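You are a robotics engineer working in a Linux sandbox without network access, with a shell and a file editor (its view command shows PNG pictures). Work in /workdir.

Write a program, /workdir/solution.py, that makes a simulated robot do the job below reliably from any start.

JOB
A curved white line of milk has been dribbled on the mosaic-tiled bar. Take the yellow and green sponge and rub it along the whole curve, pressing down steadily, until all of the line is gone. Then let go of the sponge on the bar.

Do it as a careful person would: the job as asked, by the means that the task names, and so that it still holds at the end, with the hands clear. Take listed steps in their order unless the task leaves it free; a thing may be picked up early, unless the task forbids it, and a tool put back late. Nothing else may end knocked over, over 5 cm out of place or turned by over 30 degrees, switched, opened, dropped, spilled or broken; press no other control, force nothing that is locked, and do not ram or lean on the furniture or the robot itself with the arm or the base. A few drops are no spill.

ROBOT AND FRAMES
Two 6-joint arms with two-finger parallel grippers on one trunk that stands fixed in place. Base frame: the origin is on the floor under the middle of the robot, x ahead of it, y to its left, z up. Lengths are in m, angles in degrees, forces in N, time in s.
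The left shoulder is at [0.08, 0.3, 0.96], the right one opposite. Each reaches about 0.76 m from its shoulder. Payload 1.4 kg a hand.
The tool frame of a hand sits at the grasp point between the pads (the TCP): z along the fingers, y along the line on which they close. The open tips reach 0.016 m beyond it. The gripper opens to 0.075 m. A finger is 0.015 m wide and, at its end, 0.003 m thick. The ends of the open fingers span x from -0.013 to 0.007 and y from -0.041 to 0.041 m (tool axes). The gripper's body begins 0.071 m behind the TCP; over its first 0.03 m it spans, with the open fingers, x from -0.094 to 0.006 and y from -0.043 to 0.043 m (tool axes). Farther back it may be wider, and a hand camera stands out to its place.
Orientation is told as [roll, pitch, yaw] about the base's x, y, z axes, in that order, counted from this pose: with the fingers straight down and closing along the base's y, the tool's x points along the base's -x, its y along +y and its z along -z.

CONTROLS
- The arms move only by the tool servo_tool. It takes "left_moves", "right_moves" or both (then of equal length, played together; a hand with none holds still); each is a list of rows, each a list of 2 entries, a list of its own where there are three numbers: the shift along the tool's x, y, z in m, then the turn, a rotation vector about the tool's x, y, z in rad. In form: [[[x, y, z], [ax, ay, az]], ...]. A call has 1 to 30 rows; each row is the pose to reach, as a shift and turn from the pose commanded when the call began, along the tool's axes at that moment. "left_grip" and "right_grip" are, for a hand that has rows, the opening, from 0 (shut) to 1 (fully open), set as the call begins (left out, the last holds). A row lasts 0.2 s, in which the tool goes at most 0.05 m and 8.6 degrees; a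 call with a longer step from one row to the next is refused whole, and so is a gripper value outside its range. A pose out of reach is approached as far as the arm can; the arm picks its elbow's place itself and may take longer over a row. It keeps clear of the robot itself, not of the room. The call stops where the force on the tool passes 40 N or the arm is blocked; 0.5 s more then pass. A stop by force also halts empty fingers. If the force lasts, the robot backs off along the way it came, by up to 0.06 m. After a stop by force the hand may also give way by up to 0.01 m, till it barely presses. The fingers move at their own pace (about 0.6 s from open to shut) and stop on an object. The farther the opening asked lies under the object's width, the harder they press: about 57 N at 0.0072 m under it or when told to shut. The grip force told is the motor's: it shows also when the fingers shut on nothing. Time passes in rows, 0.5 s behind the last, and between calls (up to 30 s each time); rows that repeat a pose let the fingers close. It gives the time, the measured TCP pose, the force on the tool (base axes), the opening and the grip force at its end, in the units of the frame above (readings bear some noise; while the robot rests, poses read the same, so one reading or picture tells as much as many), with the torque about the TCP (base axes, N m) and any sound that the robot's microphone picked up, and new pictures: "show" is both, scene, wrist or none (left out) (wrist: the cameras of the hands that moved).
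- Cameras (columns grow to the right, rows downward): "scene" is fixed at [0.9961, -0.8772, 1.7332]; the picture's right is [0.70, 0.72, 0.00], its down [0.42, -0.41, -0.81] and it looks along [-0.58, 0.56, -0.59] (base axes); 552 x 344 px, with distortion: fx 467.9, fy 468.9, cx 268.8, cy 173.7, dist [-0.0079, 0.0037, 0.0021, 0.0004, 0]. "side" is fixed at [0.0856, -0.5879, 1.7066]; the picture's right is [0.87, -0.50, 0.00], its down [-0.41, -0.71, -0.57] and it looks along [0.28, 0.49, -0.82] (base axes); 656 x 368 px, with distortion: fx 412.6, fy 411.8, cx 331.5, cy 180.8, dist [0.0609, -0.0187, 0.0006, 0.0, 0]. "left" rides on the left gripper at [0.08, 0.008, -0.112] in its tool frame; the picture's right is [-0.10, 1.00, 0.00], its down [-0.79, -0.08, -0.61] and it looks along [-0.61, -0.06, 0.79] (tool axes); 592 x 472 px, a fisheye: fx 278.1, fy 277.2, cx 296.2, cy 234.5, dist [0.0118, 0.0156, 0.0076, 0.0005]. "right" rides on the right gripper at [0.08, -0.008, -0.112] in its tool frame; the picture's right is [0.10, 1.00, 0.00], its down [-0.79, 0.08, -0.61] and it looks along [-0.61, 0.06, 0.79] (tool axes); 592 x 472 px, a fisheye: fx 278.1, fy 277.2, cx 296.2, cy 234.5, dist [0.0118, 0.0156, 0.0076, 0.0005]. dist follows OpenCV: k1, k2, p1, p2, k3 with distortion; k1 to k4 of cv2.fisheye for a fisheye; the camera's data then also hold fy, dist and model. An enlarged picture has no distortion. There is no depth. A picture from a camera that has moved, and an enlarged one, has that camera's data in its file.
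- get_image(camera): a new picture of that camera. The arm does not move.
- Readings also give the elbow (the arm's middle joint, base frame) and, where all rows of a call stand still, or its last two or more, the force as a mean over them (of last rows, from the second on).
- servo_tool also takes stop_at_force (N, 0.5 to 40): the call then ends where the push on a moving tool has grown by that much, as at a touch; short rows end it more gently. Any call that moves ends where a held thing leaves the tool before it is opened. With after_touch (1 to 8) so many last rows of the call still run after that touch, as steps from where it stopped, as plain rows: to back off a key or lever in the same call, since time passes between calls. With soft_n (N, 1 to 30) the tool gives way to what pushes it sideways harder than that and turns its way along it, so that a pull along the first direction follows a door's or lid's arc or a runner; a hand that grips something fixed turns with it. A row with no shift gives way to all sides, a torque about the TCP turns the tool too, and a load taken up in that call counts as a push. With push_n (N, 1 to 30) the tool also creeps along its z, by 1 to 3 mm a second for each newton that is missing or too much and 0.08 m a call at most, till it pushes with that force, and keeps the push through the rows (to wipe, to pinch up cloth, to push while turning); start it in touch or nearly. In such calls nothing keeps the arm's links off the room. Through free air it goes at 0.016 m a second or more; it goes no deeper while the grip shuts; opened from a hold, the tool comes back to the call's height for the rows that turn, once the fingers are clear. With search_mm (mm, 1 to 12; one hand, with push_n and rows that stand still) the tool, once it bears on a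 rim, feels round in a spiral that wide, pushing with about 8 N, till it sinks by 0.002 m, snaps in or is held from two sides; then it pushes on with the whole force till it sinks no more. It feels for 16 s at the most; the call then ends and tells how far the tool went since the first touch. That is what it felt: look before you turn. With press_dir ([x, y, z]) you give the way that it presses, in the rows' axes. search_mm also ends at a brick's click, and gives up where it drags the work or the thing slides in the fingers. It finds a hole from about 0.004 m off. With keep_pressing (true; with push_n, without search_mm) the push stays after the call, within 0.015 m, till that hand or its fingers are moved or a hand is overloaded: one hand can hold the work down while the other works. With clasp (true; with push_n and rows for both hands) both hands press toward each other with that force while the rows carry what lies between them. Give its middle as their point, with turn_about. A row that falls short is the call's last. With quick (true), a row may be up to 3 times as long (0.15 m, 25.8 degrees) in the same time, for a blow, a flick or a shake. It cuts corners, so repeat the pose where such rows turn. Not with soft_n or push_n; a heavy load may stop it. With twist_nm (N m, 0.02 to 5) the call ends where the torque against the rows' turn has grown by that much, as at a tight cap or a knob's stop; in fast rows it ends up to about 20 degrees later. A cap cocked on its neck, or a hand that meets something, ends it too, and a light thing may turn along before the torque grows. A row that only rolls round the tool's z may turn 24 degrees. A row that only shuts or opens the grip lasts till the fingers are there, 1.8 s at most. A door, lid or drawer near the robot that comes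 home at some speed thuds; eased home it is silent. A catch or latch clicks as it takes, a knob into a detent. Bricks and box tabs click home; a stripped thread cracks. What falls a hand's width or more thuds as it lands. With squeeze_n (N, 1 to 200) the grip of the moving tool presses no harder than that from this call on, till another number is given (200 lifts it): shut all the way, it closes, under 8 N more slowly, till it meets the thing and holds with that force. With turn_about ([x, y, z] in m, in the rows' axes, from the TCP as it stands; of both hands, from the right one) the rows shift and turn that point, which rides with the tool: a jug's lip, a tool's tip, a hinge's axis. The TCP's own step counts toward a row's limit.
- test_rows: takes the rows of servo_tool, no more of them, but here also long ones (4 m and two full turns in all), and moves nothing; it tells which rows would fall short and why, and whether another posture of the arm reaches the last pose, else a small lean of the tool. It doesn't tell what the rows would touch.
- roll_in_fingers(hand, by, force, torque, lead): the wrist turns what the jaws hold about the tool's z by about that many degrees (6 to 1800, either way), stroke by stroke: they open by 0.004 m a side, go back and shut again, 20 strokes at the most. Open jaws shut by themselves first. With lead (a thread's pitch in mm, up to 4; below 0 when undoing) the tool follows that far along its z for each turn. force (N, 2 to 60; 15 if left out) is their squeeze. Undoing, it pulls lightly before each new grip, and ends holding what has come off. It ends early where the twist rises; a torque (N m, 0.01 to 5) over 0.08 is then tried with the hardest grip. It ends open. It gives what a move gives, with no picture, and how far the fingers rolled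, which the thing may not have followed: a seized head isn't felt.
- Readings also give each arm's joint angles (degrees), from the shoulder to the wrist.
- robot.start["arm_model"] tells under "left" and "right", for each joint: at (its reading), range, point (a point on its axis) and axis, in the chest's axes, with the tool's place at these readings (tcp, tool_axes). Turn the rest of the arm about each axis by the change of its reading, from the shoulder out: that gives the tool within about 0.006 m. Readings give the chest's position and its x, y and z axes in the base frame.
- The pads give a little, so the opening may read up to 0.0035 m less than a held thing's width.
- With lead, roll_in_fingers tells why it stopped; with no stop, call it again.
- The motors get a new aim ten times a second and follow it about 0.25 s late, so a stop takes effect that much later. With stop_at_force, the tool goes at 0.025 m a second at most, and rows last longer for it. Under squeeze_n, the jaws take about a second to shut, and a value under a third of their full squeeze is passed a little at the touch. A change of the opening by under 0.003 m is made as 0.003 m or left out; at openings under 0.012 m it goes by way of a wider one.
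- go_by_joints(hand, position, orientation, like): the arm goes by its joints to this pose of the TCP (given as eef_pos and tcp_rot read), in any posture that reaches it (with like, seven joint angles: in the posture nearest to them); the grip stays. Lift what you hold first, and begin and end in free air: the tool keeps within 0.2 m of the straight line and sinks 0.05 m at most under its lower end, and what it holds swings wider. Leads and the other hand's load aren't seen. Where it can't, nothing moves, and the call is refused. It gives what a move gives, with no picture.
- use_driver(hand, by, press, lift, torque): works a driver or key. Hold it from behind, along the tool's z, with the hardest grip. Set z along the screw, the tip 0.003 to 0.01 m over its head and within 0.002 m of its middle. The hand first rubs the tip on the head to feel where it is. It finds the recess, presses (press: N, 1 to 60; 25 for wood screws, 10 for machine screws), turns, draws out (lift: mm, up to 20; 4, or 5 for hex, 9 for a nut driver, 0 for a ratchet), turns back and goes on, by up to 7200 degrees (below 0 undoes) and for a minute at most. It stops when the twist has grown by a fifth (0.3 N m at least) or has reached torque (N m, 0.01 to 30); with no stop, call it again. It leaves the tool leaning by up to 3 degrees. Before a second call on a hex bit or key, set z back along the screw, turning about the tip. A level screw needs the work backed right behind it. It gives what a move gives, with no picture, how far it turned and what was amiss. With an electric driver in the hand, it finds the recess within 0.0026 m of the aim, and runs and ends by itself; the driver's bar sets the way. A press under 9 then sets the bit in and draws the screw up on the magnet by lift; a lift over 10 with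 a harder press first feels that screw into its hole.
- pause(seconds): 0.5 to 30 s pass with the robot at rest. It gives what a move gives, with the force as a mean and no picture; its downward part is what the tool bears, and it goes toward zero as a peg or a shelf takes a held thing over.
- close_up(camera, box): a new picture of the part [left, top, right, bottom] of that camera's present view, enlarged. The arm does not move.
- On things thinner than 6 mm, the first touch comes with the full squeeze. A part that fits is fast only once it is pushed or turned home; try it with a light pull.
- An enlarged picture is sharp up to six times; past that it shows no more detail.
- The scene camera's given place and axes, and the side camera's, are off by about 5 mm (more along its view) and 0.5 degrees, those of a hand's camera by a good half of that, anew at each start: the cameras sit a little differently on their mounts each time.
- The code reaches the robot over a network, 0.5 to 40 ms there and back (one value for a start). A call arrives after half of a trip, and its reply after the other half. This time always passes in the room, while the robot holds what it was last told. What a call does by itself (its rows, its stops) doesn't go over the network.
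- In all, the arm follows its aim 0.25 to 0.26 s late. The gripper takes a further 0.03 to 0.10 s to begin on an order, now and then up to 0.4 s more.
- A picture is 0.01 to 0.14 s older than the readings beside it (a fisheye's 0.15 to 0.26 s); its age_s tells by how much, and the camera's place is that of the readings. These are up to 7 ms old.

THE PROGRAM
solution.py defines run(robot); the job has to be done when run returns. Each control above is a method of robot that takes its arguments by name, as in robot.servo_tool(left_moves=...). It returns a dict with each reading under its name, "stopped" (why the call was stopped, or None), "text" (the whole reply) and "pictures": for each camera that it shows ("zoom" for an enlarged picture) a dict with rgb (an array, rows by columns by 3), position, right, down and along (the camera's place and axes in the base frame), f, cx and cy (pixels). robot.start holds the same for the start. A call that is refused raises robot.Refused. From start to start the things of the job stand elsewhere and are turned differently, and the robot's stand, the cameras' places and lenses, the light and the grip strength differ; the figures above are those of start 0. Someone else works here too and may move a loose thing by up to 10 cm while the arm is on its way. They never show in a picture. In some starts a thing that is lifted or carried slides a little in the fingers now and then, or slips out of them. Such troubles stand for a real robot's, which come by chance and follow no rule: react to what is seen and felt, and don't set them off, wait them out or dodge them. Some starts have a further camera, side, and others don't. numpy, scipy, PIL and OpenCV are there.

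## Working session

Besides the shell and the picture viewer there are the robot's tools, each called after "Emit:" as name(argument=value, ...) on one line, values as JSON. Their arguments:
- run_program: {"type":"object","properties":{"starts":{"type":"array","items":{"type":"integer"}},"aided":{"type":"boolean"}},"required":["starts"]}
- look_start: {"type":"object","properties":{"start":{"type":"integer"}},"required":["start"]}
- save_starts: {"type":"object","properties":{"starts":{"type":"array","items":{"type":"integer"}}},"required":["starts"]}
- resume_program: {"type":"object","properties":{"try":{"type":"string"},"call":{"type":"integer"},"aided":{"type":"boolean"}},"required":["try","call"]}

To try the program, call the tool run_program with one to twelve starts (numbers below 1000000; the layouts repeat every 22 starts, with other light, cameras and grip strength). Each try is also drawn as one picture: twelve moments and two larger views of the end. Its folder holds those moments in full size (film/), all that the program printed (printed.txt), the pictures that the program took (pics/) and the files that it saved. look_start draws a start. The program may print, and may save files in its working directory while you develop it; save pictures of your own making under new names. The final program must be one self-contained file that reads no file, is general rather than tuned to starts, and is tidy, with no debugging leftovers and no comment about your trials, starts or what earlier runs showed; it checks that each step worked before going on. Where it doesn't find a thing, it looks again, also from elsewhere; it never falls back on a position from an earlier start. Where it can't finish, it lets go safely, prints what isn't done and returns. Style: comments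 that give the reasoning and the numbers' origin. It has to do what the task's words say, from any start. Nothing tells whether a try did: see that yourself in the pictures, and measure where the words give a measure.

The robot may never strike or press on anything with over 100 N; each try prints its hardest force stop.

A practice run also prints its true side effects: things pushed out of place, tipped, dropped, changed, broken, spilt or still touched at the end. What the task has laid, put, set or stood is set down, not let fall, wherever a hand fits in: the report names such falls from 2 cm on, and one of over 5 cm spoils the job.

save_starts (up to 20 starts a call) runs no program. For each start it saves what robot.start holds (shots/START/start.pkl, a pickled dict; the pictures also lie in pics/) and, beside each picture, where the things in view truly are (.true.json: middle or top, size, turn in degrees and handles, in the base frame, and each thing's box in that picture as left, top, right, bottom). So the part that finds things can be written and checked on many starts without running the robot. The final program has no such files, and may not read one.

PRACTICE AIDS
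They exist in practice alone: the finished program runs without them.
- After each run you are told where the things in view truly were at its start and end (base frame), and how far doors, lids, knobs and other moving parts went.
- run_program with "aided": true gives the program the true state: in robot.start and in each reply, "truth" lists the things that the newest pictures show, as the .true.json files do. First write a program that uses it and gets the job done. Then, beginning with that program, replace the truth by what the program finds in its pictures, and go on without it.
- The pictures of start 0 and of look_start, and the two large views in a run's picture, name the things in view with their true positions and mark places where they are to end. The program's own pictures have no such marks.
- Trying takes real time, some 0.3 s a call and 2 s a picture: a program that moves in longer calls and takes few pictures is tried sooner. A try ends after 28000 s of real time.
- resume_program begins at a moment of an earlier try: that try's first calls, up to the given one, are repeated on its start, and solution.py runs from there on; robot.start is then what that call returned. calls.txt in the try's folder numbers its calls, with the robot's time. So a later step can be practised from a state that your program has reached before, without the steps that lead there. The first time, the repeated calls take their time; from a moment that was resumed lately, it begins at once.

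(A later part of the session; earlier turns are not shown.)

```bash
cd /workdir; ls; ls runs; wc -l src/*; cat src/a_head.py src/b_kin.py
```

```text
build.sh
e1.py
e2.py
e3.py
e4.py
e5.py
e6.py
geo.py
kin.py
lib.py
lib2.py
man.py
pics
runs
sheet.py
shots
solution.py
src
start0
t1.py
t2.py
t3.py
t4.py
tile.py
v
003_start0
004_start0
005_start0
006_start0
007_start9
008_start1
008_start10
008_start13
008_start15
008_start16
008_start18
008_start2
008_start29
008_start3
008_start4
008_start6
008_start9
009_start0
009_start9
   55 src/a_head.py
  100 src/b_kin.py
  166 src/c_see.py
  154 src/c_things.py
  134 src/d_arm.py
  325 src/e_job.py
   19 src/z_debug.py
  953 total
"""Wipe a curved line of milk off the bar with the sponge, then put the sponge down.

The milk lies on a loose placemat, so one hand pins the mat while the other rubs.
The arms are soft and their readings are degrees off, so every hand picture is
first levelled on the bar's tile grid, and the strokes allow for the arm's give.
"""
import cv2
import numpy as np
from scipy import ndimage, optimize
from scipy.sparse import csgraph
from scipy.spatial.transform import Rotation, Slerp

# Sizes of the furniture and the things, in m. Their places are found anew each time.
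BAR_Z = 0.913                 # top of the tiles
MAT_Z = BAR_Z + 0.003         # top of a placemat
TILE = 0.025                  # pitch of the mosaic
SPONGE = np.array([0.09, 0.06])
SPONGE_TOP = BAR_Z + 0.032
PAD = 0.008                   # the green scouring layer on top of the yellow foam
CORNER = 0.007                # radius of the sponge's corners
WORK_AREA = ((0.6, 0.0), 0.5)     # middle and half side of the square that the hands can reach

# The gripper and the arm's links, from the data sheet and robot.start["arm_model"].
TIP = 0.016                   # fingertips beyond the TCP
CAMERA = np.array([0.08, 0.0, -0.112])              # tool axes
TURRET = {"left": np.array([0.06, 0.3, 0.96]), "right": np.array([0.06, -0.3, 0.96])}
SHOULDER, UPPER_ARM, FOREARM, WRIST = 0.02, 0.264, 0.2523, 0.0738
WRIST_TO_TCP = np.array([0.0433, 0.0, 0.1666])      # tool axes
FOREARM_KINK = np.radians(13.8)                     # elbow reading of the straight arm
# Degrees: turret, shoulder, elbow bend, wrist pitch, wrist yaw, roll. They lie a few
# degrees inside the true ends, and keep the elbow from locking straight.
JOINT_LOW = np.radians([-140, -80, 14, -85, -80, -113])
JOINT_HIGH = np.radians([140, 110, 150, 85, 80, 113])
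STIFFNESS = np.array([80, 80, 80, 20, 10, 10])      # N m / rad, from the give under load

# Handling.
GRIP_Z = BAR_Z + 0.031        # TCP at the grip: the tips stay clear when the foam is pressed flat
HOVER = 0.048                 # above the grip: the tips pass 0.03 m over the sponge
CARRY = 0.018                 # low, so that a sponge that slips out has nowhere to fall
SQUEEZE = 18                  # N; a full grip would crush the sponge to a quarter of its width
RUB_FORCE = 5                 # N, asked for; the joints' friction adds about 2 N
RUB_LOAD = 7
FRICTION = 1.1                # wet sponge on the mat
PIN_FORCE = 12                # N; well over the drag of the sponge on the mat
LEANS = np.radians([20, 25, 30, 35, 40, 45])        # past 45 the hand camera nears the bar
LANES = (0, 0, 0.012, -0.012, 0, -0.012, 0.012, 0)  # m beside the line, one per stroke

UP = np.array([0.0, 0.0, 1.0])
FINGERS_DOWN = np.diag([-1.0, 1.0, -1.0])


class Unfinished(Exception):
    """The job cannot go on; the message says what is left undone."""


# ---------------------------------------------------------------- kinematics

def at(xy, z):
    return np.array([xy[0], xy[1], z])


def heading(angle):
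    return np.array([np.cos(angle), np.sin(angle), 0.0])


def turn(rotvec):
    return Rotation.from_rotvec(rotvec).as_matrix()


def attitude(yaw, lean):
    """Tool axes with the fingers leaning towards `yaw`; they still close level."""
    return turn(yaw * UP) @ turn([0, -lean, 0]) @ FINGERS_DOWN


def bearing(side, point):
    """Direction from an arm's turret to a point."""
    return np.arctan2(point[1] - TURRET[side][1], point[0] - TURRET[side][0])


def forward(side, q):
    """TCP pose for joint angles (rad, in the order of JOINT_LOW)."""
    out = heading(q[0])
    angles = np.cumsum([q[1], q[2], q[3] + FOREARM_KINK])
    links = [np.sin(a) * out + np.cos(a) * UP for a in angles]
    wrist = TURRET[side] + SHOULDER * out + np.dot([UPPER_ARM, FOREARM, WRIST], links)
    axes = Rotation.from_euler("ZY", [q[0], angles[2]]) * Rotation.from_euler("XZ", [-q[4], q[5]])
    return wrist + axes.apply(WRIST_TO_TCP), axes.as_matrix()


def inverse(side, position, axes):
    """Joint angles (elbow up) for a TCP pose, or None if it is out of reach."""
    wrist = position - axes @ WRIST_TO_TCP - TURRET[side]
    turret = np.arctan2(wrist[1], wrist[0])
    local = turn(-turret * UP) @ axes
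    pitch = np.arctan2(local[0, 2], local[2, 2]) % (2 * np.pi)
    out = np.hypot(wrist[0], wrist[1]) - SHOULDER - WRIST * np.sin(pitch)
    up = wrist[2] - WRIST * np.cos(pitch)
    cosine = (out ** 2 + up ** 2 - UPPER_ARM ** 2 - FOREARM ** 2) / (2 * UPPER_ARM * FOREARM)
    if abs(cosine) > 1:
        return None
    bend = np.arccos(cosine)
    shoulder = np.arctan2(out, up) - np.arctan2(FOREARM * np.sin(bend), UPPER_ARM + FOREARM * cosine)
    return np.array([turret, shoulder, bend, pitch - shoulder - bend - FOREARM_KINK,
                     np.arcsin(local[1, 2]), np.arctan2(local[1, 0], local[1, 1])])


def reachable(side, position, axes):
    q = inverse(side, position, axes)
    return q is not None and bool(np.all(q >= JOINT_LOW) and np.all(q <= JOINT_HIGH))


def pulled_in(side, position, axes):
    """The position, drawn towards the turret as far as the arm's reach demands."""
    inward = -heading(bearing(side, position))
    for short in np.arange(0, 0.15, 0.003):
        if reachable(side, position + short * inward, axes):
            return position + short * inward
    return position


def loaded(side, position, axes, force):
    """The command under which the soft joints come to rest at this pose while the bar
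    pushes with `force` on the underside of the sponge."""
    q = inverse(side, position, axes)
    contact = axes.T @ ((BAR_Z - GRIP_Z) * UP)
    moved = [forward(side, q + step) for step in 1e-5 * np.vstack([np.zeros(6), np.eye(6)])]
    points = np.array([p + a @ contact for p, a in moved])
    torques = (points[1:] - points[0]) / 1e-5 @ force
    return forward(side, np.clip(q - torques / STIFFNESS, JOINT_LOW, JOINT_HIGH))


def route(side, start, goal):
    """Poses along the straight line between two poses. Yaw and lean change evenly,
    so a held thing stays level; stretches beyond the joints' ends are bridged in
    joint space, because the controller ends a call at the first row out of reach."""
    ends = [Rotation.from_matrix(axes @ FINGERS_DOWN).as_euler("xyz") for _, axes in (start, goal)]
    # The roll cannot pass the turret's side, so yaw is counted from the bearing.
    for angles, (position, _) in zip(ends, (start, goal)):
        away = bearing(side, position)
        angles[2] = away + (angles[2] - away + np.pi) % (2 * np.pi) - np.pi
    count = int(np.ceil(max(np.linalg.norm(goal[0] - start[0]) / 0.01,
                            np.abs(ends[1] - ends[0]).max() / 0.04, 1)))
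    shares = np.linspace(0, 1, count + 1)
    poses = [(start[0] + s * (goal[0] - start[0]),
              Rotation.from_euler("xyz", ends[0] + s * (ends[1] - ends[0])).as_matrix() @ FINGERS_DOWN)
             for s in shares]
    joints = {i: inverse(side, *pose) for i, pose in enumerate(poses)
              if i in (0, count) or reachable(side, *pose)}
    known = [i for i, q in joints.items() if q is not None]
    for i in range(1, count):
        if i not in known and known:
            poses[i] = forward(side, [np.interp(i, known, q) for q in zip(*map(joints.get, known))])
    return poses[1:]
```

```bash
cd /workdir; cat src/c_see.py src/c_things.py
```

```text
# ---------------------------------------------------------------- cameras

class View:
    """A picture together with its camera."""

    def __init__(self, picture):
        self.rgb = picture["rgb"]
        self.position = np.array(picture["position"], float)
        self.axes = np.array([picture[key] for key in ("right", "down", "along")], float)
        self.focal = np.array([picture["f"], picture.get("fy", picture["f"])])
        self.centre = np.array([picture["cx"], picture["cy"]])
        self.dist = np.array(picture.get("dist", np.zeros(5)), float)
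        self.fisheye = picture.get("model") == "fisheye"
        self.free = np.ones(self.rgb.shape[:2], np.uint8)    # pixels that show the room
        if self.fisheye:
            self.free &= self.rgb.max(axis=2) > 0
            rows, columns = np.indices(self.free.shape)
            self.free &= np.hypot(columns - self.centre[0], rows - self.centre[1]) < 1.1 * self.focal[0]

    def project(self, points):
        x, y, z = np.moveaxis((points - self.position) @ self.axes.T, -1, 0)
        k = self.dist
        if self.fisheye:
            radius = np.hypot(x, y) + 1e-12
            angle = np.arctan2(radius, z)
            scale = angle * np.polyval([k[3], k[2], k[1], k[0], 1], angle ** 2) / radius
            plane = [x * scale, y * scale]
        else:
            x, y = x / np.maximum(z, 1e-3), y / np.maximum(z, 1e-3)
            r2 = np.minimum(x * x + y * y, 2)    # the polynomial folds back far outside the picture
            scale = np.polyval([k[4], k[1], k[0], 1], r2)
            plane = [x * scale + 2 * k[2] * x * y + k[3] * (r2 + 2 * x * x),
                     y * scale + 2 * k[3] * x * y + k[2] * (r2 + 2 * y * y)]
        return np.stack(plane, axis=-1) * self.focal + self.centre

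    def rays(self, pixels):
        """Unit rays of a fisheye's pixels in the base frame."""
        plane = (pixels - self.centre) / self.focal
        radius = np.linalg.norm(plane, axis=1, keepdims=True) + 1e-12
        angle = radius
        for _ in range(6):
            angle = radius / np.polyval(np.append(self.dist[3::-1], 1), angle ** 2)
        return np.hstack([plane / radius * np.sin(angle), np.cos(angle)]) @ self.axes

    def hide_hand(self, position, axes, width):
        """Mask out the fingers and the gripper's body (data sheet, grown by 4 mm)."""
        half = width / 2
        parts = [[(x, s * y, z) for x, y, z in [(0.011, half - 0.004, 0.02), (0.011, half + 0.008, 0.02),
                                                (-0.017, half - 0.004, 0.02), (0.011, half + 0.03, -0.05),
                                                (0.011, half - 0.004, -0.071), (-0.06, half - 0.004, -0.05)]]
                 for s in (-1, 1)]
        parts.append([(x, y, z) for x in (-0.094, 0.011) for y in (-0.06, 0.06) for z in (-0.065, -0.2)])
        for corners in map(np.array, parts):
            # Straight edges bend in a fisheye, so they are projected point by point.
            edges = np.linspace(corners[:, None], corners[None], 6).reshape(-1, 3)
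            outline = cv2.convexHull(self.project(position + edges @ axes.T).astype(np.int32))
            cv2.fillConvexPoly(self.free, outline, 0)


class Map:
    """What a view shows of a level plane, redrawn as a square seen from above."""

    def __init__(self, view, z, middle, half, cell):
        self.view, self.z, self.cell = view, z, cell
        self.origin = np.array(middle[:2]) - half
        steps = np.arange(int(2 * half / cell)) * cell
        self.xy = np.stack(np.meshgrid(steps, steps), axis=-1) + self.origin
        pixels = view.project(np.dstack([self.xy, np.full(self.xy.shape[:2], z)])).astype(np.float32)
        self.rgb = cv2.remap(view.rgb, pixels, None, cv2.INTER_LINEAR,
                             borderMode=cv2.BORDER_REPLICATE).astype(np.float32)
        self.seen = cv2.remap(view.free, pixels, None, cv2.INTER_NEAREST) > 0

    def blur(self, image, metres):
        return cv2.GaussianBlur(image.astype(np.float32), (0, 0), metres / self.cell)

    def morph(self, image, operation, metres):
        size = 2 * int(round(metres / self.cell / 2)) + 1
        disc = cv2.getStructuringElement(cv2.MORPH_ELLIPSE, (size, size))
        if image.dtype == bool:
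            return cv2.morphologyEx(image.astype(np.uint8), operation, disc) > 0
        return cv2.morphologyEx(image, operation, disc)

    def patches(self, mask, smallest, largest=np.inf):
        """The mask's connected parts whose area (m^2) lies between the bounds."""
        labels, _ = ndimage.label(mask)
        areas = np.bincount(labels.ravel()) * self.cell ** 2
        return [labels == i for i in range(1, len(areas)) if smallest <= areas[i] <= largest]

    def cells(self, xy):
        return (np.asarray(xy) - self.origin) / self.cell

    def distance(self, points):
        """Each cell's distance (m) from the nearest of the points."""
        empty = np.ones(self.seen.shape, bool)
        columns, rows = np.clip(self.cells(points).round().astype(int), 0, len(empty) - 1).T
        empty[rows, columns] = False
        return ndimage.distance_transform_edt(empty) * self.cell


def room_tilt(view):
    """The turn that puts a hand camera right, or None. The tile joints and most other
    edges in the room run along the base's axes, so the plane through the camera and
    an edge must contain one of the three."""
    grey = np.log(cv2.GaussianBlur(view.rgb.mean(axis=2).astype(np.float32), (0, 0), 0.9) + 15)
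    gx, gy = cv2.Scharr(grey, -1, 1, 0) / 32, cv2.Scharr(grey, -1, 0, 1) / 32
    xx, xy, yy = (cv2.GaussianBlur(product, (0, 0), 2) for product in (gx * gx, gx * gy, gy * gy))
    strength = np.hypot(xx - yy, 2 * xy)
    rows, columns = np.nonzero((strength > 0.75 * (xx + yy)) & (strength > 0.007 ** 2)
                               & (cv2.erode(view.free, np.ones((9, 9), np.uint8), borderValue=0) > 0))
    if len(rows) < 3000:
        return None
    across = 0.5 * np.arctan2(2 * xy, xx - yy)[rows, columns]
    pixels, step = np.column_stack([columns, rows]), np.column_stack([-np.sin(across), np.cos(across)])
    normals = np.cross(view.rays(pixels - step / 2), view.rays(pixels + step / 2))
    normals /= np.linalg.norm(normals, axis=1, keepdims=True)
    # An edge seen end on fits its axis whatever its direction in the picture.
    lever = np.sqrt(np.maximum(1 - view.rays(pixels) ** 2, 0.1))
    tilt, each = np.eye(3), np.arange(len(rows))
    # The tolerance shrinks from the readings' worst error to the edges' own scatter.
    for tolerance in np.radians(np.geomspace(7, 1.2, 30)):
        turned = normals @ tilt.T
        family = np.abs(turned / lever).argmin(axis=1)
        miss = turned[each, family] / lever[each, family]
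        slope = np.cross(turned, np.eye(3)[family]) / lever[each, family, None]
        weighted = slope * np.exp(-0.5 * (miss / tolerance) ** 2)[:, None]
        tilt = turn(-1.5 * np.linalg.solve(weighted.T @ slope + np.eye(3), weighted.T @ miss)) @ tilt
    return tilt if Rotation.from_matrix(tilt).magnitude() < np.radians(12) else None


def grid_fit(view):
    """Refine a nearly level view until the joints lie on a grid of the tiles' pitch.
    Returns the extra turn, the camera's extra height and the joints' coherence (0 to 1)."""
    height = view.position[2] - BAR_Z
    # The room shows best above the fingers, about 0.3 rad over the picture's middle.
    ray = view.axes[2] - 0.3 * view.axes[1]
    middle = view.position + ray * height / max(-ray[2], 0.5)
    plane = Map(view, BAR_Z, middle, np.clip(1.5 * height, 0.15, 0.3), 0.001)
    grey = plane.blur(np.log(plane.rgb.mean(axis=2) + 15), 0.0015)
    usable = plane.morph(plane.seen, cv2.MORPH_ERODE, 0.008)
    families = []
    for axis in (0, 1):
        # Joints are bright ridges; the cap keeps a few strong edges from outvoting them.
        ridge = -cv2.Sobel(grey, -1, 2 - 2 * axis, 2 * axis) / 4
        crest = usable & (ridge > 0.003) & (ridge == ndimage.maximum_filter1d(ridge, 9, axis=1 - axis))
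        rays = np.column_stack([plane.xy[crest] - view.position[:2], np.full(crest.sum(), -height)])
        families.append((rays, np.minimum(ridge[crest], 0.015)))

    def coherence(change):
        """change: a turn in degrees and a rise in units of 2 mm."""
        tilt, total = turn(np.radians(change[:3])), 0
        for axis, (rays, weights) in enumerate(families):
            turned = rays @ tilt.T
            place = turned[:, axis] / -turned[:, 2] * (height + 0.002 * change[3])
            total += abs(weights @ np.exp(2j * np.pi * place / TILE)) / (weights.sum() + 1)
        return total / 2

    def cost(change):
        # The room's edges are good to about a degree, the height readings to a centimetre.
        return -np.log(coherence(change) + 1e-3) + np.sum((change / [8, 8, 8, 25]) ** 2)

    start = min((np.array([0, 0, 0, rise]) for rise in np.arange(-10, 10.1, 0.5)), key=cost)
    best = optimize.minimize(cost, start, method="Nelder-Mead", options=dict(
        initial_simplex=np.vstack([start, start + 0.5 * np.eye(4)]), xatol=0.02, fatol=1e-4)).x
    return turn(np.radians(best[:3])), 0.002 * best[3], coherence(best)


# ---------------------------------------------------------------- finding things

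def colour_ratios(rgb):
    """log(green / red) and log(green / blue): colour without brightness."""
    red, green, blue = np.moveaxis(np.log(cv2.GaussianBlur(rgb.astype(np.float32), (0, 0), 1) + 5), -1, 0)
    return green - red, green - blue


def is_pad(rgb):
    """Half of the pad's ratios 0.48 and 0.38; olive mats lack the first, turquoise plates the second."""
    over_red, over_blue = colour_ratios(rgb)
    return (over_red > 0.24) & (over_blue > 0.17)


def find_sponge(view, middle, half, by_size=False):
    """(middle of the top, yaw of the long side) of the sponge lying green side up, or
    None. From close by, its known size tells its distance better than the bar's plane."""
    plane = Map(view, SPONGE_TOP, middle, half, max(0.001, half / 200))
    green = plane.morph(is_pad(plane.rgb) & plane.seen, cv2.MORPH_CLOSE, 0.005)
    green = plane.morph(green, cv2.MORPH_OPEN, 0.008)
    clear = plane.morph(plane.seen, cv2.MORPH_ERODE, 0.004)
    foot, height = view.position[:2], view.position[2] - SPONGE_TOP
    angles = np.radians(np.arange(0, 360, 10))
    extent = np.abs(np.column_stack([np.cos(angles), np.sin(angles)])) @ (SPONGE / 2 - CORNER) + CORNER

    def gaps(guess, outline):
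        """How far each point lies outside the pad's silhouette for a guess (x, y, yaw,
        scale): the rounded top plus the lower rim, which seems shifted to the camera.
        The divisor undoes the map's stretching of edges that are seen at a slant."""
        normals = np.column_stack([np.cos(angles + guess[2]), np.sin(angles + guess[2])])
        top = normals @ (guess[:2] - foot) + guess[3] * extent
        support = np.maximum(top, top * height / (height + PAD))
        return (((outline - foot) @ normals.T - support) / np.hypot(1, support / height)).max(axis=1)

    found = []
    for patch in plane.patches(green, 0.45 * SPONGE.prod(), 2.5 * SPONGE.prod()):
        patch = ndimage.binary_fill_holes(patch)
        outline = plane.xy[patch & ~ndimage.binary_erosion(patch) & clear]
        if len(outline) * plane.cell < SPONGE.sum():     # less than half of the rim shows
            continue
        fit = min((optimize.least_squares(gaps, [*plane.xy[patch].mean(axis=0), yaw, 1], args=(outline,),
                                          loss="cauchy", f_scale=0.001, x_scale=[1, 1, 25, 25])
                   for yaw in np.radians([0, 45, 90, 135])), key=lambda result: result.cost)
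        scatter = np.percentile(np.abs(fit.fun), 75)
        debug("sponge fit", fit.x, scatter)
        if scatter < 0.003 and abs(fit.x[3] - 1) < 0.2:
            found.append((scatter, fit.x))
    if not found:
        return None
    x, y, yaw, scale = min(found, key=lambda item: item[0])[1]
    top = np.array([x, y, SPONGE_TOP])
    return (view.position + (top - view.position) / scale if by_size else top), yaw


def white_patches(plane):
    """Mask of what looks like milk: colourless, brighter than its surroundings, narrower
    than 0.06 m and sharply outlined. Glare fades out softly, and joints are too thin."""
    white = plane.morph(plane.blur(plane.rgb.min(axis=2), 0.001), cv2.MORPH_OPEN, 0.009)
    over = white - plane.morph(white, cv2.MORPH_OPEN, 0.06)
    step = plane.morph(white, cv2.MORPH_GRADIENT, 0.008)
    colourless = np.maximum(*np.abs(colour_ratios(plane.rgb))) < 0.16
    inside = plane.morph(plane.seen, cv2.MORPH_ERODE, 0.006)
    mask = np.zeros(white.shape, bool)
    # Sheen lifts the ground unevenly, so every level is tried for an outline.
    for level in range(90, 250, 10):
        for patch in plane.patches((white > level) & (over > 10) & plane.seen, 1.2e-4, 0.02):
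            rim = patch & ~ndimage.binary_erosion(patch)
            contrast = np.median(over[patch])
            if (contrast > 25 and inside[rim].mean() > 0.7 and colourless[patch].mean() > 0.7
                    and np.percentile(step[rim], 15) > max(0.55 * contrast, 20)):
                mask |= patch
    return mask


def agreed_milk(views):
    """Points of the milk, or None. Only what lies on the bar falls on the same place
    in different views; white arm links, furniture below and highlights do not."""
    planes = [Map(view, MAT_Z, *WORK_AREA, 0.002) for view in views]
    plane, masks = planes[0], [white_patches(plane) for plane in planes]
    # The cameras disagree by up to 0.015 m; the same growth joins stray drops to the line.
    votes = sum(plane.morph(mask, cv2.MORPH_DILATE, 0.03).astype(int) for mask in masks)
    white = np.sum(masks, axis=0)
    regions = plane.patches(votes >= 2, 0.003)
    if not regions:
        return None
    return plane.xy[max(regions, key=lambda region: white[region].sum()) & (white > 0)]


def milk_near(view, rough, within):
    """Points of the white patches that lie around the points `rough`, or None."""
    plane = Map(view, MAT_Z, rough.mean(axis=0), np.ptp(rough, axis=0).max() / 2 + within + 0.06, 0.0015)
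    close = plane.distance(rough) < within
    patches = [patch for patch in plane.patches(white_patches(plane), 1e-4) if close[patch].mean() > 0.7]
    return plane.xy[np.any(patches, axis=0)] if patches else None


def mat_outline(views, milk):
    """Convex outline of the olive placemat under the milk, or None if there is none.
    Glare bleaches parts of it, but other parts in each view."""
    points = []
    for view in views:
        plane = Map(view, MAT_Z, milk.mean(axis=0), 0.4, 0.003)
        over_red, over_blue = colour_ratios(plane.rgb)
        # A single yellow tile must not bridge to anything else.
        olive = plane.morph((np.abs(over_red - 0.03) < 0.14) & (over_blue > 0.16) & plane.seen,
                            cv2.MORPH_OPEN, 1.3 * TILE)
        close = plane.distance(milk) < 0.03
        points += [plane.xy[patch] for patch in plane.patches(olive, 0.004) if close[patch].any()]
    return cv2.convexHull(np.vstack(points).astype(np.float32)) if points else None


def depth_inside(outline, point):
    return cv2.pointPolygonTest(outline, (float(point[0]), float(point[1])), True)


def milk_left(view, milk, mat):
    """Points of what is left around the wiped line. Even a thin film has a sharp rim,
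    which a band-pass of a few mm brings out while it ignores the mat's sheen."""
    plane = Map(view, MAT_Z, milk.mean(axis=0), np.ptp(milk, axis=0).max() / 2 + 0.08, 0.001)
    distance = plane.distance(milk)
    region = distance < 0.006
    if mat is not None:
        inside = cv2.fillConvexPoly(np.zeros(region.shape, np.uint8), plane.cells(mat).astype(np.int32), 1)
        region |= plane.morph(inside > 0, cv2.MORPH_ERODE, 0.04) & (distance < 0.06)
    white = plane.rgb.min(axis=2)
    rim = plane.blur(white, 0.0015) - plane.blur(white, 0.004)
    region &= plane.morph(plane.seen, cv2.MORPH_ERODE, 0.016)
    debug("rim", np.percentile(rim[region], [50, 99, 99.9, 100]), (region & (distance < 0.002)).sum() / (distance < 0.002).sum())
    specks = plane.patches((rim > 4) & region, 1.2e-5)
    return plane.xy[np.any(specks, axis=0)] if specks else None


def centre_line(points):
    """Evenly spaced points from end to end of a curved band, run out 0.015 m past both
    ends so that the sponge passes right over them."""
    points = np.unique(np.round(points / 0.004), axis=0) * 0.004
    gaps = np.linalg.norm(points[:, None] - points, axis=2)
    # Long hops cost extra, so ways follow the band and only jump the gaps between drops.
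    graph = gaps * np.where(gaps < 0.01, 1, 1 + gaps / 0.05)
    end = csgraph.dijkstra(graph, indices=0).argmax()
    along = csgraph.dijkstra(graph, indices=end)
    slices = (along / 0.015).astype(int)
    knots = np.array([points[slices == i].mean(axis=0) for i in np.unique(slices)])
    if len(knots) < 3:       # a lone speck: rub across it
        knots = points.mean(axis=0) + np.outer([-1, 0, 1], [0, 0.01])
    knots[1:-1] = (knots[:-2] + 2 * knots[1:-1] + knots[2:]) / 4
    ends = [tip + 0.015 * (tip - inner) / np.linalg.norm(tip - inner)
            for tip, inner in ((knots[0], knots[2]), (knots[-1], knots[-3]))]
    knots = np.vstack([ends[0], knots, ends[1]])
    length = np.append(0, np.cumsum(np.linalg.norm(np.diff(knots, axis=0), axis=1)))
    steps = np.linspace(0, length[-1], int(length[-1] / 0.006) + 2)
    return np.column_stack([np.interp(steps, length, column) for column in knots.T])
```

```bash
cd /workdir; cat src/d_arm.py src/z_debug.py build.sh
```

```text
# ---------------------------------------------------------------- arms

class Arm:
    """One arm. Poses are (position, axes). Rows count from the commanded pose, which
    the robot does not report, so it is tracked here."""

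    def __init__(self, robot, side):
        self.robot, self.side = robot, side
        self.tilt, self.rise = np.eye(3), 0.0    # true pose less read pose, from the tiles
        self.note(robot.start)
        self.command = self.read

    def note(self, reply):
        angles = reply[f"{self.side}_tcp_rot"]
        self.read = (np.array(reply[f"{self.side}_eef_pos"]),
                     Rotation.from_euler("xyz", angles, degrees=True).as_matrix() @ FINGERS_DOWN)
        self.force = np.array(reply[f"{self.side}_ft_force"])
        self.width = reply[f"{self.side}_grip_width"]

    @property
    def pose(self):
        """Best knowledge of where the tool truly is."""
        return self.read[0] + self.rise * UP, self.tilt @ self.read[1]

    def as_read(self, position, axes):
        return position - self.rise * UP, self.tilt.T @ axes

    def play(self, poses, grip=None, push=None, **options):
        """Command one row per pose; True if the call ran to its end."""
        origin, axes = self.command
        options[f"{self.side}_moves"] = [
            [(axes.T @ (p - origin)).tolist(), Rotation.from_matrix(axes.T @ a).as_rotvec().tolist()]
            for p, a in poses]
        if grip is not None:
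            options[f"{self.side}_grip"] = grip
        if push is not None:
            options.update(push_n=push, press_dir=(axes.T @ -UP).tolist())
        reply = self.robot.servo_tool(**options)
        self.note(reply)
        complete = not reply["stopped"] and "out of reach" not in reply["text"]
        self.command = poses[-1] if complete else self.read
        return complete

    def follow(self, poses, speed, **options):
        """Run through closely spaced poses at `speed` (m/s). A row lasts 0.2 s and may
        turn 8.6 degrees; 0.12 rad stays under that. A call takes 30 rows."""
        poses = [self.command] + list(poses)
        places = np.array([p for p, _ in poses])
        turns = Rotation.from_matrix([a for _, a in poses])
        cost = np.maximum(np.linalg.norm(np.diff(places, axis=0), axis=1) / (0.2 * speed),
                          (turns[:-1].inv() * turns[1:]).magnitude() / 0.12)
        clock = np.append(0, np.cumsum(cost + 1e-6))
        ticks = np.linspace(0, clock[-1], int(np.ceil(clock[-1])) + 1)[1:]
        rows = list(zip(np.transpose([np.interp(ticks, clock, c) for c in places.T]),
                        Slerp(clock, turns)(ticks).as_matrix()))
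        return all(self.play(rows[i:i + 30], **options) for i in range(0, len(rows), 30))

    def move(self, position, axes, speed=0.15, **options):
        """Go through free air to a true pose."""
        goal = self.as_read(position, axes)
        goal = pulled_in(self.side, *goal), goal[1]
        return self.follow(route(self.side, self.command, goal), speed, **options)

    def nudge(self, position, axes, speed=0.05):
        """A short move that also makes up for how far the tool now rests off its command."""
        position, axes = self.as_read(position, axes)
        goal = self.command[0] + position - self.read[0], axes @ self.read[1].T @ self.command[1]
        return self.follow(route(self.side, self.command, goal), speed)

    def can_reach(self, position, axes):
        return reachable(self.side, *self.as_read(position, axes))

    def set_grip(self, opening, **options):
        self.play([self.command] * 2, grip=opening, **options)

    def lift_off(self, height):
        """Rise from pressing. The command has crept an unknown way down, so it is taken
        from the readings again once the tool is free."""
        clear = self.read[0][2] + height
        for _ in range(6):
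            missing = clear - self.read[0][2]
            if missing < 0.004:
                break
            self.follow([(self.command[0] + max(missing, 0.015) * UP, self.command[1])], 0.06)
        self.command = self.read

    def picture(self):
        """The hand camera's view at rest, in read coordinates, with the hand masked out."""
        self.note(self.robot.pause(seconds=0.5))
        view = View(self.robot.get_image(camera=self.side)["pictures"][self.side])
        view.hide_hand(*self.read, self.width)
        return view

    def look(self):
        """A view that is levelled on the room and the tiles; this also renews what is
        known of the tool's true tilt and height."""
        view = self.picture()
        tcp = self.read[0]
        tilt = room_tilt(view)
        self.tilt = self.tilt if tilt is None else tilt
        view.axes = view.axes @ self.tilt.T
        offset = view.position - tcp
        view.position = tcp + self.tilt @ offset + self.rise * UP
        extra, rise, coherence = grid_fit(view)
        if coherence > 0.15:     # chance alone gives about 0.05
            height = view.position[2] + rise
            self.tilt = extra @ self.tilt
            view.axes = view.axes @ extra.T
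            self.rise = height - (tcp + self.tilt @ offset)[2]
            view.position = tcp + self.tilt @ offset + self.rise * UP
        debug("look", self.side, Rotation.from_matrix(self.tilt).as_rotvec(degrees=True), self.rise, coherence, view=view)
        return view

    def park(self, lean=0.5):
        """Up on its own side, with the bar's near half in view above the fingers."""
        position, axes = self.pose
        if position[2] < 1.0:    # may start beside the bar and below its top
            self.move(at(position, 1.0), axes)
        outward = np.sign(TURRET[self.side][1])
        return self.move(np.array([0.33, 0.3 * outward, 1.15]), attitude(-0.3 * outward, lean))

    def look_at(self, point, height=0.2, swing=0.0):
        """Look as steeply as the arm can, which shows the least glare. The point comes
        0.25 rad past the fingers' lean, in the middle of the picture's free part."""
        yaw = bearing(self.side, point) + swing
        for lean in np.radians(np.arange(15, 50, 3)):
            axes = attitude(yaw, lean)
            camera = at(point, BAR_Z + height) - height * np.tan(lean + 0.25) * heading(yaw)
            if self.can_reach(camera - axes @ CAMERA, axes):
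                break
        self.move(camera - axes @ CAMERA, axes)
        return self.look()




import pickle
_LOG=[]
def debug(tag,*a,view=None,raw=False):
    _LOG.append((tag,a,None if view is None else dict(view.__dict__)))
    if not raw:
        with np.printoptions(precision=4,suppress=True,linewidth=200), open('debug.txt','a') as f:
            print(len(_LOG)-1,tag,*[np.round(x,4) if isinstance(x,float) else x for x in a],file=f)
_run=run
def run(robot):
    try: _run(robot)
    finally:
        for c in ('scene','side'):
            if c in robot.start['pictures']:
                try:
                    v=View(robot.get_image(camera=c)['pictures'][c]); debug('end '+c,view=v)
                except Exception as e: print(e)
        pickle.dump(_LOG,open('log.pkl','wb'))
cd /workdir; cat src/a_head.py src/b_kin.py src/c_see.py src/c_things.py src/d_arm.py src/e_job.py src/z_debug.py > solution.py; python3 -c "import solution"
```

```bash
cd /workdir; cat src/e_job.py
```

```text
# ---------------------------------------------------------------- the job

def sponge_ahead(lean):
    """How far the sponge's middle lies ahead of the TCP. Leaning fingers bite ahead of
    it; a steep lean means a far line, where holding the sponge further back adds reach."""
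    return np.interp(lean, LEANS[[0, -1]], [0.006, 0.016])


def hand_pose(middle, z, yaw, lean):
    """The tool pose that has the held sponge's middle over a point."""
    return at(middle, z) - sponge_ahead(lean) * heading(yaw), attitude(yaw, lean)


def backed_off(position, axes, height=HOVER):
    """Back along the fingers until the tool is that much higher."""
    return position + axes[:, 2] * height / axes[2, 2], axes


class Job:
    def __init__(self, robot):
        self.robot = robot
        self.arms = [Arm(robot, side) for side in ("right", "left")]
        self.wiper, self.holder = self.arms
        self.pinned = False
        self.lean = None         # of the fingers in the sponge, while it is held
        self.rest = None         # where the sponge is put down: (middle, yaw)

    # ------------------------------------------------------------ looking

    def fixed_views(self):
        return [View(self.robot.get_image(camera=name)["pictures"][name])
                for name in ("scene", "side") if name in self.robot.start["pictures"]]

    def survey(self):
        """Find the milk and the sponge roughly, and share out the work between the hands."""
        for arm in self.arms:
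            arm.park()
        self.overview = {arm: arm.look() for arm in self.arms}
        # The parked arms may hide the bar from a fixed camera that saw it at the start.
        views = list(self.overview.values()) + [
            View(picture) for name, picture in self.robot.start["pictures"].items() if name in ("scene", "side")]
        self.rough = agreed_milk(views)
        for arm in self.arms:
            if self.rough is None:
                views.append(arm.look_at(WORK_AREA[0], height=0.28))
                arm.park()
                self.rough = agreed_milk(views)
        if self.rough is None:
            raise Unfinished("no milk was found")
        sponge = self.search_sponge(views)
        self.wiper, self.holder = sorted(
            self.arms, key=lambda arm: np.linalg.norm(sponge[0] - TURRET[arm.side]))
        return sponge

    def search_sponge(self, views=()):
        """The sponge from the given views, else from new ones from several places."""
        def all_views():
            yield from views
            self.wiper.park()
            yield self.wiper.look()
            yield from self.fixed_views()
            for arm in (self.wiper, self.holder):
                for place in ((0.62, 0.3), (0.42, 0.3), (0.55, 0.0)):
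                    yield arm.look_at(np.array(place) * [1, np.sign(TURRET[arm.side][1])], height=0.25)
                arm.park()

        for view in all_views():
            sponge = find_sponge(view, *WORK_AREA)
            if sponge is not None:
                return sponge
        raise Unfinished("the sponge was not found lying flat on the bar")

    def see_milk(self, arm):
        """The milk from close by, in this arm's own coordinates, and the view it is from."""
        for height, swing, within in ((0.2, 0, 0.03), (0.24, 0.35, 0.03), (0.26, -0.35, 0.13)):
            view = arm.look_at(self.rough.mean(axis=0), height, swing)
            milk = milk_near(view, self.rough, within)
            # The rough outline is blown up by the cameras' disagreement, about 0.02 m.
            if milk is not None and np.ptp(milk, axis=0).max() > np.ptp(self.rough, axis=0).max() - 0.04:
                debug("milk", arm.side, milk.mean(axis=0), np.ptp(milk, axis=0), np.ptp(self.rough, axis=0))
                return milk, view
        return self.rough, view

    # ------------------------------------------------------------ the sponge

    def wiping_lean(self, line):
        """The least lean of the fingers with which the sponge reaches the whole line."""
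        yaw = bearing(self.wiper.side, line.mean(axis=0))
        for lean in LEANS:
            if all(self.wiper.can_reach(*hand_pose(point, GRIP_Z, yaw, lean)) for point in line):
                return lean
        return LEANS[-1]

    def plan_grip(self, top, yaw, least_lean):
        """(yaw, lean) of a grip across the sponge's short side with the fingers closing
        level, or None. The lean is kept for wiping, so the sponge stays flat."""
        away = bearing(self.wiper.side, top)
        for lean in LEANS[LEANS >= least_lean]:
            for way in sorted((yaw, yaw + np.pi), key=lambda angle: -np.cos(angle - away)):
                position, axes = hand_pose(top, GRIP_Z, way, lean)
                if all(self.wiper.can_reach(*pose) for pose in (
                        (position, axes), (position + CARRY * UP, axes), backed_off(position, axes))):
                    return way, lean
        return None

    def settle_over(self, sponge, aim):
        """Hover over the pose aim(top, yaw) and correct by sight until the sponge lies as
        expected; it may have been moved meanwhile. Returns (the sponge as last seen or
        None, the pose or None). The descent is thus measured from the hand itself."""
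        arm, pose = self.wiper, aim(*sponge)
        for attempt in range(5):
            if pose is None:
                break
            hover = backed_off(*pose)
            near = attempt and np.linalg.norm(hover[0] - arm.pose[0]) < 0.02
            (arm.nudge if near else arm.move)(*hover)
            sponge = find_sponge(arm.look(), sponge[0], 0.2, by_size=True)
            pose = None if sponge is None else aim(*sponge)
            if pose is not None:
                miss = pose[1].T @ (backed_off(*pose)[0] - arm.pose[0])
                twist = Rotation.from_matrix(pose[1].T @ arm.pose[1]).magnitude()
                debug("hover", sponge, miss, np.degrees(twist))
                # The jaws clear the sponge by 0.0075 m a side; the descent mends the rest.
                if abs(miss[1]) < 0.004 and np.linalg.norm(miss) < 0.012 and twist < 0.06:
                    return sponge, pose
        return sponge, None

    def pull_closer(self, sponge, least_lean):
        """Slide a sponge that lies too far for a level grip towards the robot. The tips
        press in near its far edge: any nearer, friction would roll it over."""
        arm = self.wiper

        def aim(top, yaw):
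            away = bearing(arm.side, top)
            far_edge = np.min(SPONGE / 2 / (np.abs(heading(yaw - away)[:2]) + 1e-6))
            tips = top + (far_edge - 0.01) * heading(away) - 0.012 * UP
            for lean in LEANS:
                axes = attitude(away, lean)
                position = tips - TIP * axes[:, 2]
                if arm.can_reach(position + 0.025 * UP, axes):
                    break
            return position, axes

        arm.set_grip(0.3)
        sponge, pose = self.settle_over(sponge, aim)
        if pose is not None:
            (top, yaw), (position, axes) = sponge, pose
            inward = -heading(bearing(arm.side, top))
            needed = next((way for way in np.arange(0, 0.2, 0.01)
                           if self.plan_grip(top + way * inward, yaw, least_lean)), 0.2)
            # The mat lies on the bar, so the bar surely reaches as near as the mat does.
            room = (top[0] - self.near_edge - SPONGE[0] / 2) / -inward[0]
            way = np.clip(needed + 0.03, 0, max(room, 0))
            debug("pull", top, needed, room)
            for place in (position + 0.025 * UP, position, position + way * inward,
                          position + way * inward + HOVER * UP):
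                arm.move(place, axes, speed=0.04)
                debug("pulling", place, arm.pose[0], arm.force)
            sponge = top + way * inward, yaw
        arm.set_grip(1)
        return sponge

    def holds_sponge(self):
        """Under SQUEEZE the foam gives to about 0.025 m; empty fingers shut all the way."""
        return 0.012 < self.wiper.width < 0.05

    def take_sponge(self, sponge, least_lean):
        arm = self.wiper
        for _ in range(8):
            sponge = sponge or self.search_sponge()
            grip = self.plan_grip(*sponge, least_lean)
            if grip is None:
                sponge = self.pull_closer(sponge, least_lean)
                continue

            def aim(top, yaw):
                nonlocal grip
                # The lean only ever grows, so the plan cannot flip to and fro at a limit.
                grip = self.plan_grip(top, yaw, grip[1])
                return grip and hand_pose(top, top[2] + GRIP_Z - SPONGE_TOP, *grip)

            sponge, pose = self.settle_over(sponge, aim)
            if pose is None:
                continue
            arm.nudge(*pose)
            if np.linalg.norm(arm.pose[0] - pose[0]) > 0.003:
                arm.nudge(*pose)
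            debug("down", pose[0], arm.pose[0] - pose[0], np.degrees(grip), arm.force, view=arm.picture())
            arm.set_grip(0, squeeze_n=SQUEEZE)
            self.rest = self.rest or (sponge[0], grip[0])
            self.lean, self.grip_height = grip[1], arm.pose[0][2] - (sponge[0][2] - SPONGE_TOP + BAR_Z)
            arm.move(pose[0] + CARRY * UP, pose[1], speed=0.05)
            debug("lifted", arm.width, self.grip_height, view=arm.picture())
            if self.holds_sponge():
                return
            self.let_go()
            sponge = None
        raise Unfinished("the sponge could not be gripped")

    def carry_to(self, middle, yaw, surface):
        return self.wiper.move(*hand_pose(middle, surface + self.grip_height + CARRY, yaw, self.lean), speed=0.1)

    def let_go(self):
        """Open the fingers and draw them back, out of the sponge's sides."""
        arm = self.wiper
        arm.set_grip(1)
        self.lean = None
        arm.move(*backed_off(*arm.pose), speed=0.05)

    def put_down(self):
        """Set the sponge on the tiles and only then open the fingers."""
        arm, (middle, yaw) = self.wiper, self.rest
        if not arm.can_reach(*hand_pose(middle, GRIP_Z + CARRY, yaw, self.lean)):
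            yaw = bearing(arm.side, middle)
        self.carry_to(middle, yaw, MAT_Z)
        arm.move(*hand_pose(middle, BAR_Z + self.grip_height + 0.004, yaw, self.lean), speed=0.04)
        arm.play([arm.command] * 6, push=2)
        debug("set down", arm.pose[0], arm.force)
        arm.command = arm.read[0], arm.command[1]
        self.let_go()

    # ------------------------------------------------------------ the mat

    def pin_mat(self, mat, line):
        """Hold the mat down with the free hand's open fingertips: loose, it slides with
        the sponge and shakes the milk apart. In line with the strokes, their drag
        cannot turn it; 0.17 m away, the two hands clear each other."""
        arm = self.holder
        chord = (line[-1] - line[0]) / np.linalg.norm(line[-1] - line[0])
        spots = line.mean(axis=0) + np.mgrid[-0.3:0.31:0.01, -0.3:0.31:0.01].reshape(2, -1).T
        gap = np.linalg.norm(spots[:, None] - line, axis=2).min(axis=1)
        lever = np.abs((spots - line.mean(axis=0)) @ [-chord[1], chord[0]])
        own_side = (spots[:, 1] - line[:, 1].mean()) * TURRET[arm.side][1] > 0
        order = np.argsort(lever + 0.3 * gap + 5 * np.maximum(0.17 - gap, 0))
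        for spot in spots[order][(own_side & (gap > 0.13))[order]]:
            if depth_inside(mat, spot) < 0.045:      # room for both fingertips
                continue
            for lean in np.radians([10, 20, 30]):
                touch, axes = at(spot, MAT_Z + TIP), attitude(bearing(arm.side, spot), lean)
                if arm.can_reach(touch, axes) and arm.can_reach(touch + 0.06 * UP, axes):
                    arm.move(touch + 0.06 * UP, axes)
                    arm.move(touch + 0.02 * UP, axes, speed=0.05)
                    self.pinned = True
                    for _ in range(3):
                        arm.play([arm.command] * 20, push=PIN_FORCE, keep_pressing=True)
                        debug("pin", spot, arm.pose[0], arm.force)
                        if arm.force[2] > 0.6 * PIN_FORCE and arm.pose[0][2] < touch[2] + 0.015:
                            return
                    raise Unfinished("the placemat could not be held down")
        raise Unfinished("there is no place to hold the placemat")

    def unpin_mat(self):
        if self.pinned:
            self.holder.lift_off(0.05)
            self.pinned = False

    # ------------------------------------------------------------ wiping

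    def rub(self, line, lanes):
        """Stroke to and fro along the line without lifting; False if the sponge is lost."""
        arm = self.wiper
        yaw = bearing(arm.side, line.mean(axis=0))
        tangent = np.gradient(ndimage.gaussian_filter1d(line, 2, axis=0, mode="nearest"), axis=0)
        tangent /= np.linalg.norm(tangent, axis=1, keepdims=True)
        # Fixed now, so that the strokes do not jump: pressed, the foam gives 0.005 m.
        z = MAT_Z + self.grip_height - 0.005

        def pose(point):
            position, axes = arm.as_read(*hand_pose(point, z, yaw, self.lean))
            return pulled_in(arm.side, position, axes), axes

        def command(point, way):
            return loaded(arm.side, *pose(point), RUB_LOAD * at(-FRICTION * way, 1))

        self.carry_to(line[0], yaw, MAT_Z)
        if not self.holds_sponge():
            return False
        arm.follow([(pose(line[0])[0] + 0.008 * UP, pose(line[0])[1])], 0.04)
        arm.follow([command(line[0], np.zeros(2))], 0.04, push=RUB_FORCE)
        debug("pressed", arm.read[0] - pose(line[0])[0], arm.force)
        for stroke, lane in enumerate(lanes):
            way = -1 if stroke % 2 else 1
            points = (line + lane * tangent[:, ::-1] * [-1, 1])[::way]
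            commands = [command(point, way * direction) for point, direction in zip(points, tangent[::way])]
            half = len(commands) // 2
            done = arm.follow(commands[:half], 0.045, push=RUB_FORCE)
            debug("stroke", pose(points[half - 1]), way * tangent[::way][half - 1], arm.command, arm.read, arm.force, arm.width, done, raw=True)
            done = done and arm.follow(commands[half:], 0.045, push=RUB_FORCE)
            debug("stroke", pose(points[-1]), way * tangent[::way][-1], arm.command, arm.read, arm.force, arm.width, done, raw=True)
            if not (done and self.holds_sponge()):
                break
        debug("rubbed", view=arm.picture())
        arm.follow([command(points[-1], np.zeros(2))], 0.05)
        arm.follow([pose(points[-1])], 0.05)
        arm.lift_off(CARRY)
        return done and self.holds_sponge()

    def work(self):
        sponge = self.survey()
        milk, view = self.see_milk(self.wiper)
        mat = mat_outline([view, self.overview[self.wiper]], milk)
        self.near_edge = (milk if mat is None else mat)[..., 0].min()
        line = centre_line(milk)
        # Start at the end far from the holding hand.
        if (line[0, 1] - line[-1, 1]) * TURRET[self.holder.side][1] > 0:
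            line = line[::-1]
        least_lean = self.wiping_lean(line)
        debug("line", line[::5], np.degrees(least_lean), self.near_edge)
        self.take_sponge(sponge, least_lean)
        seen, view = self.see_milk(self.holder)
        mat = mat_outline([view, self.overview[self.holder]], seen)
        debug("mat", cv2.boundingRect((mat * 1000).astype(np.int32)))
        self.pin_mat(mat, line + seen.mean(axis=0) - milk.mean(axis=0))
        self.rub(line, LANES)
        self.carry_to(self.rest[0], bearing(self.wiper.side, self.rest[0]), MAT_Z)
        self.unpin_mat()
        left = milk_left(self.holder.look_at(self.rough.mean(axis=0)), seen, mat)
        print("left", None if left is None else (len(left), left.mean(axis=0)))
        self.holder.park()
        self.put_down()
        self.wiper.park()


def run(robot):
    Job(robot).work()
```

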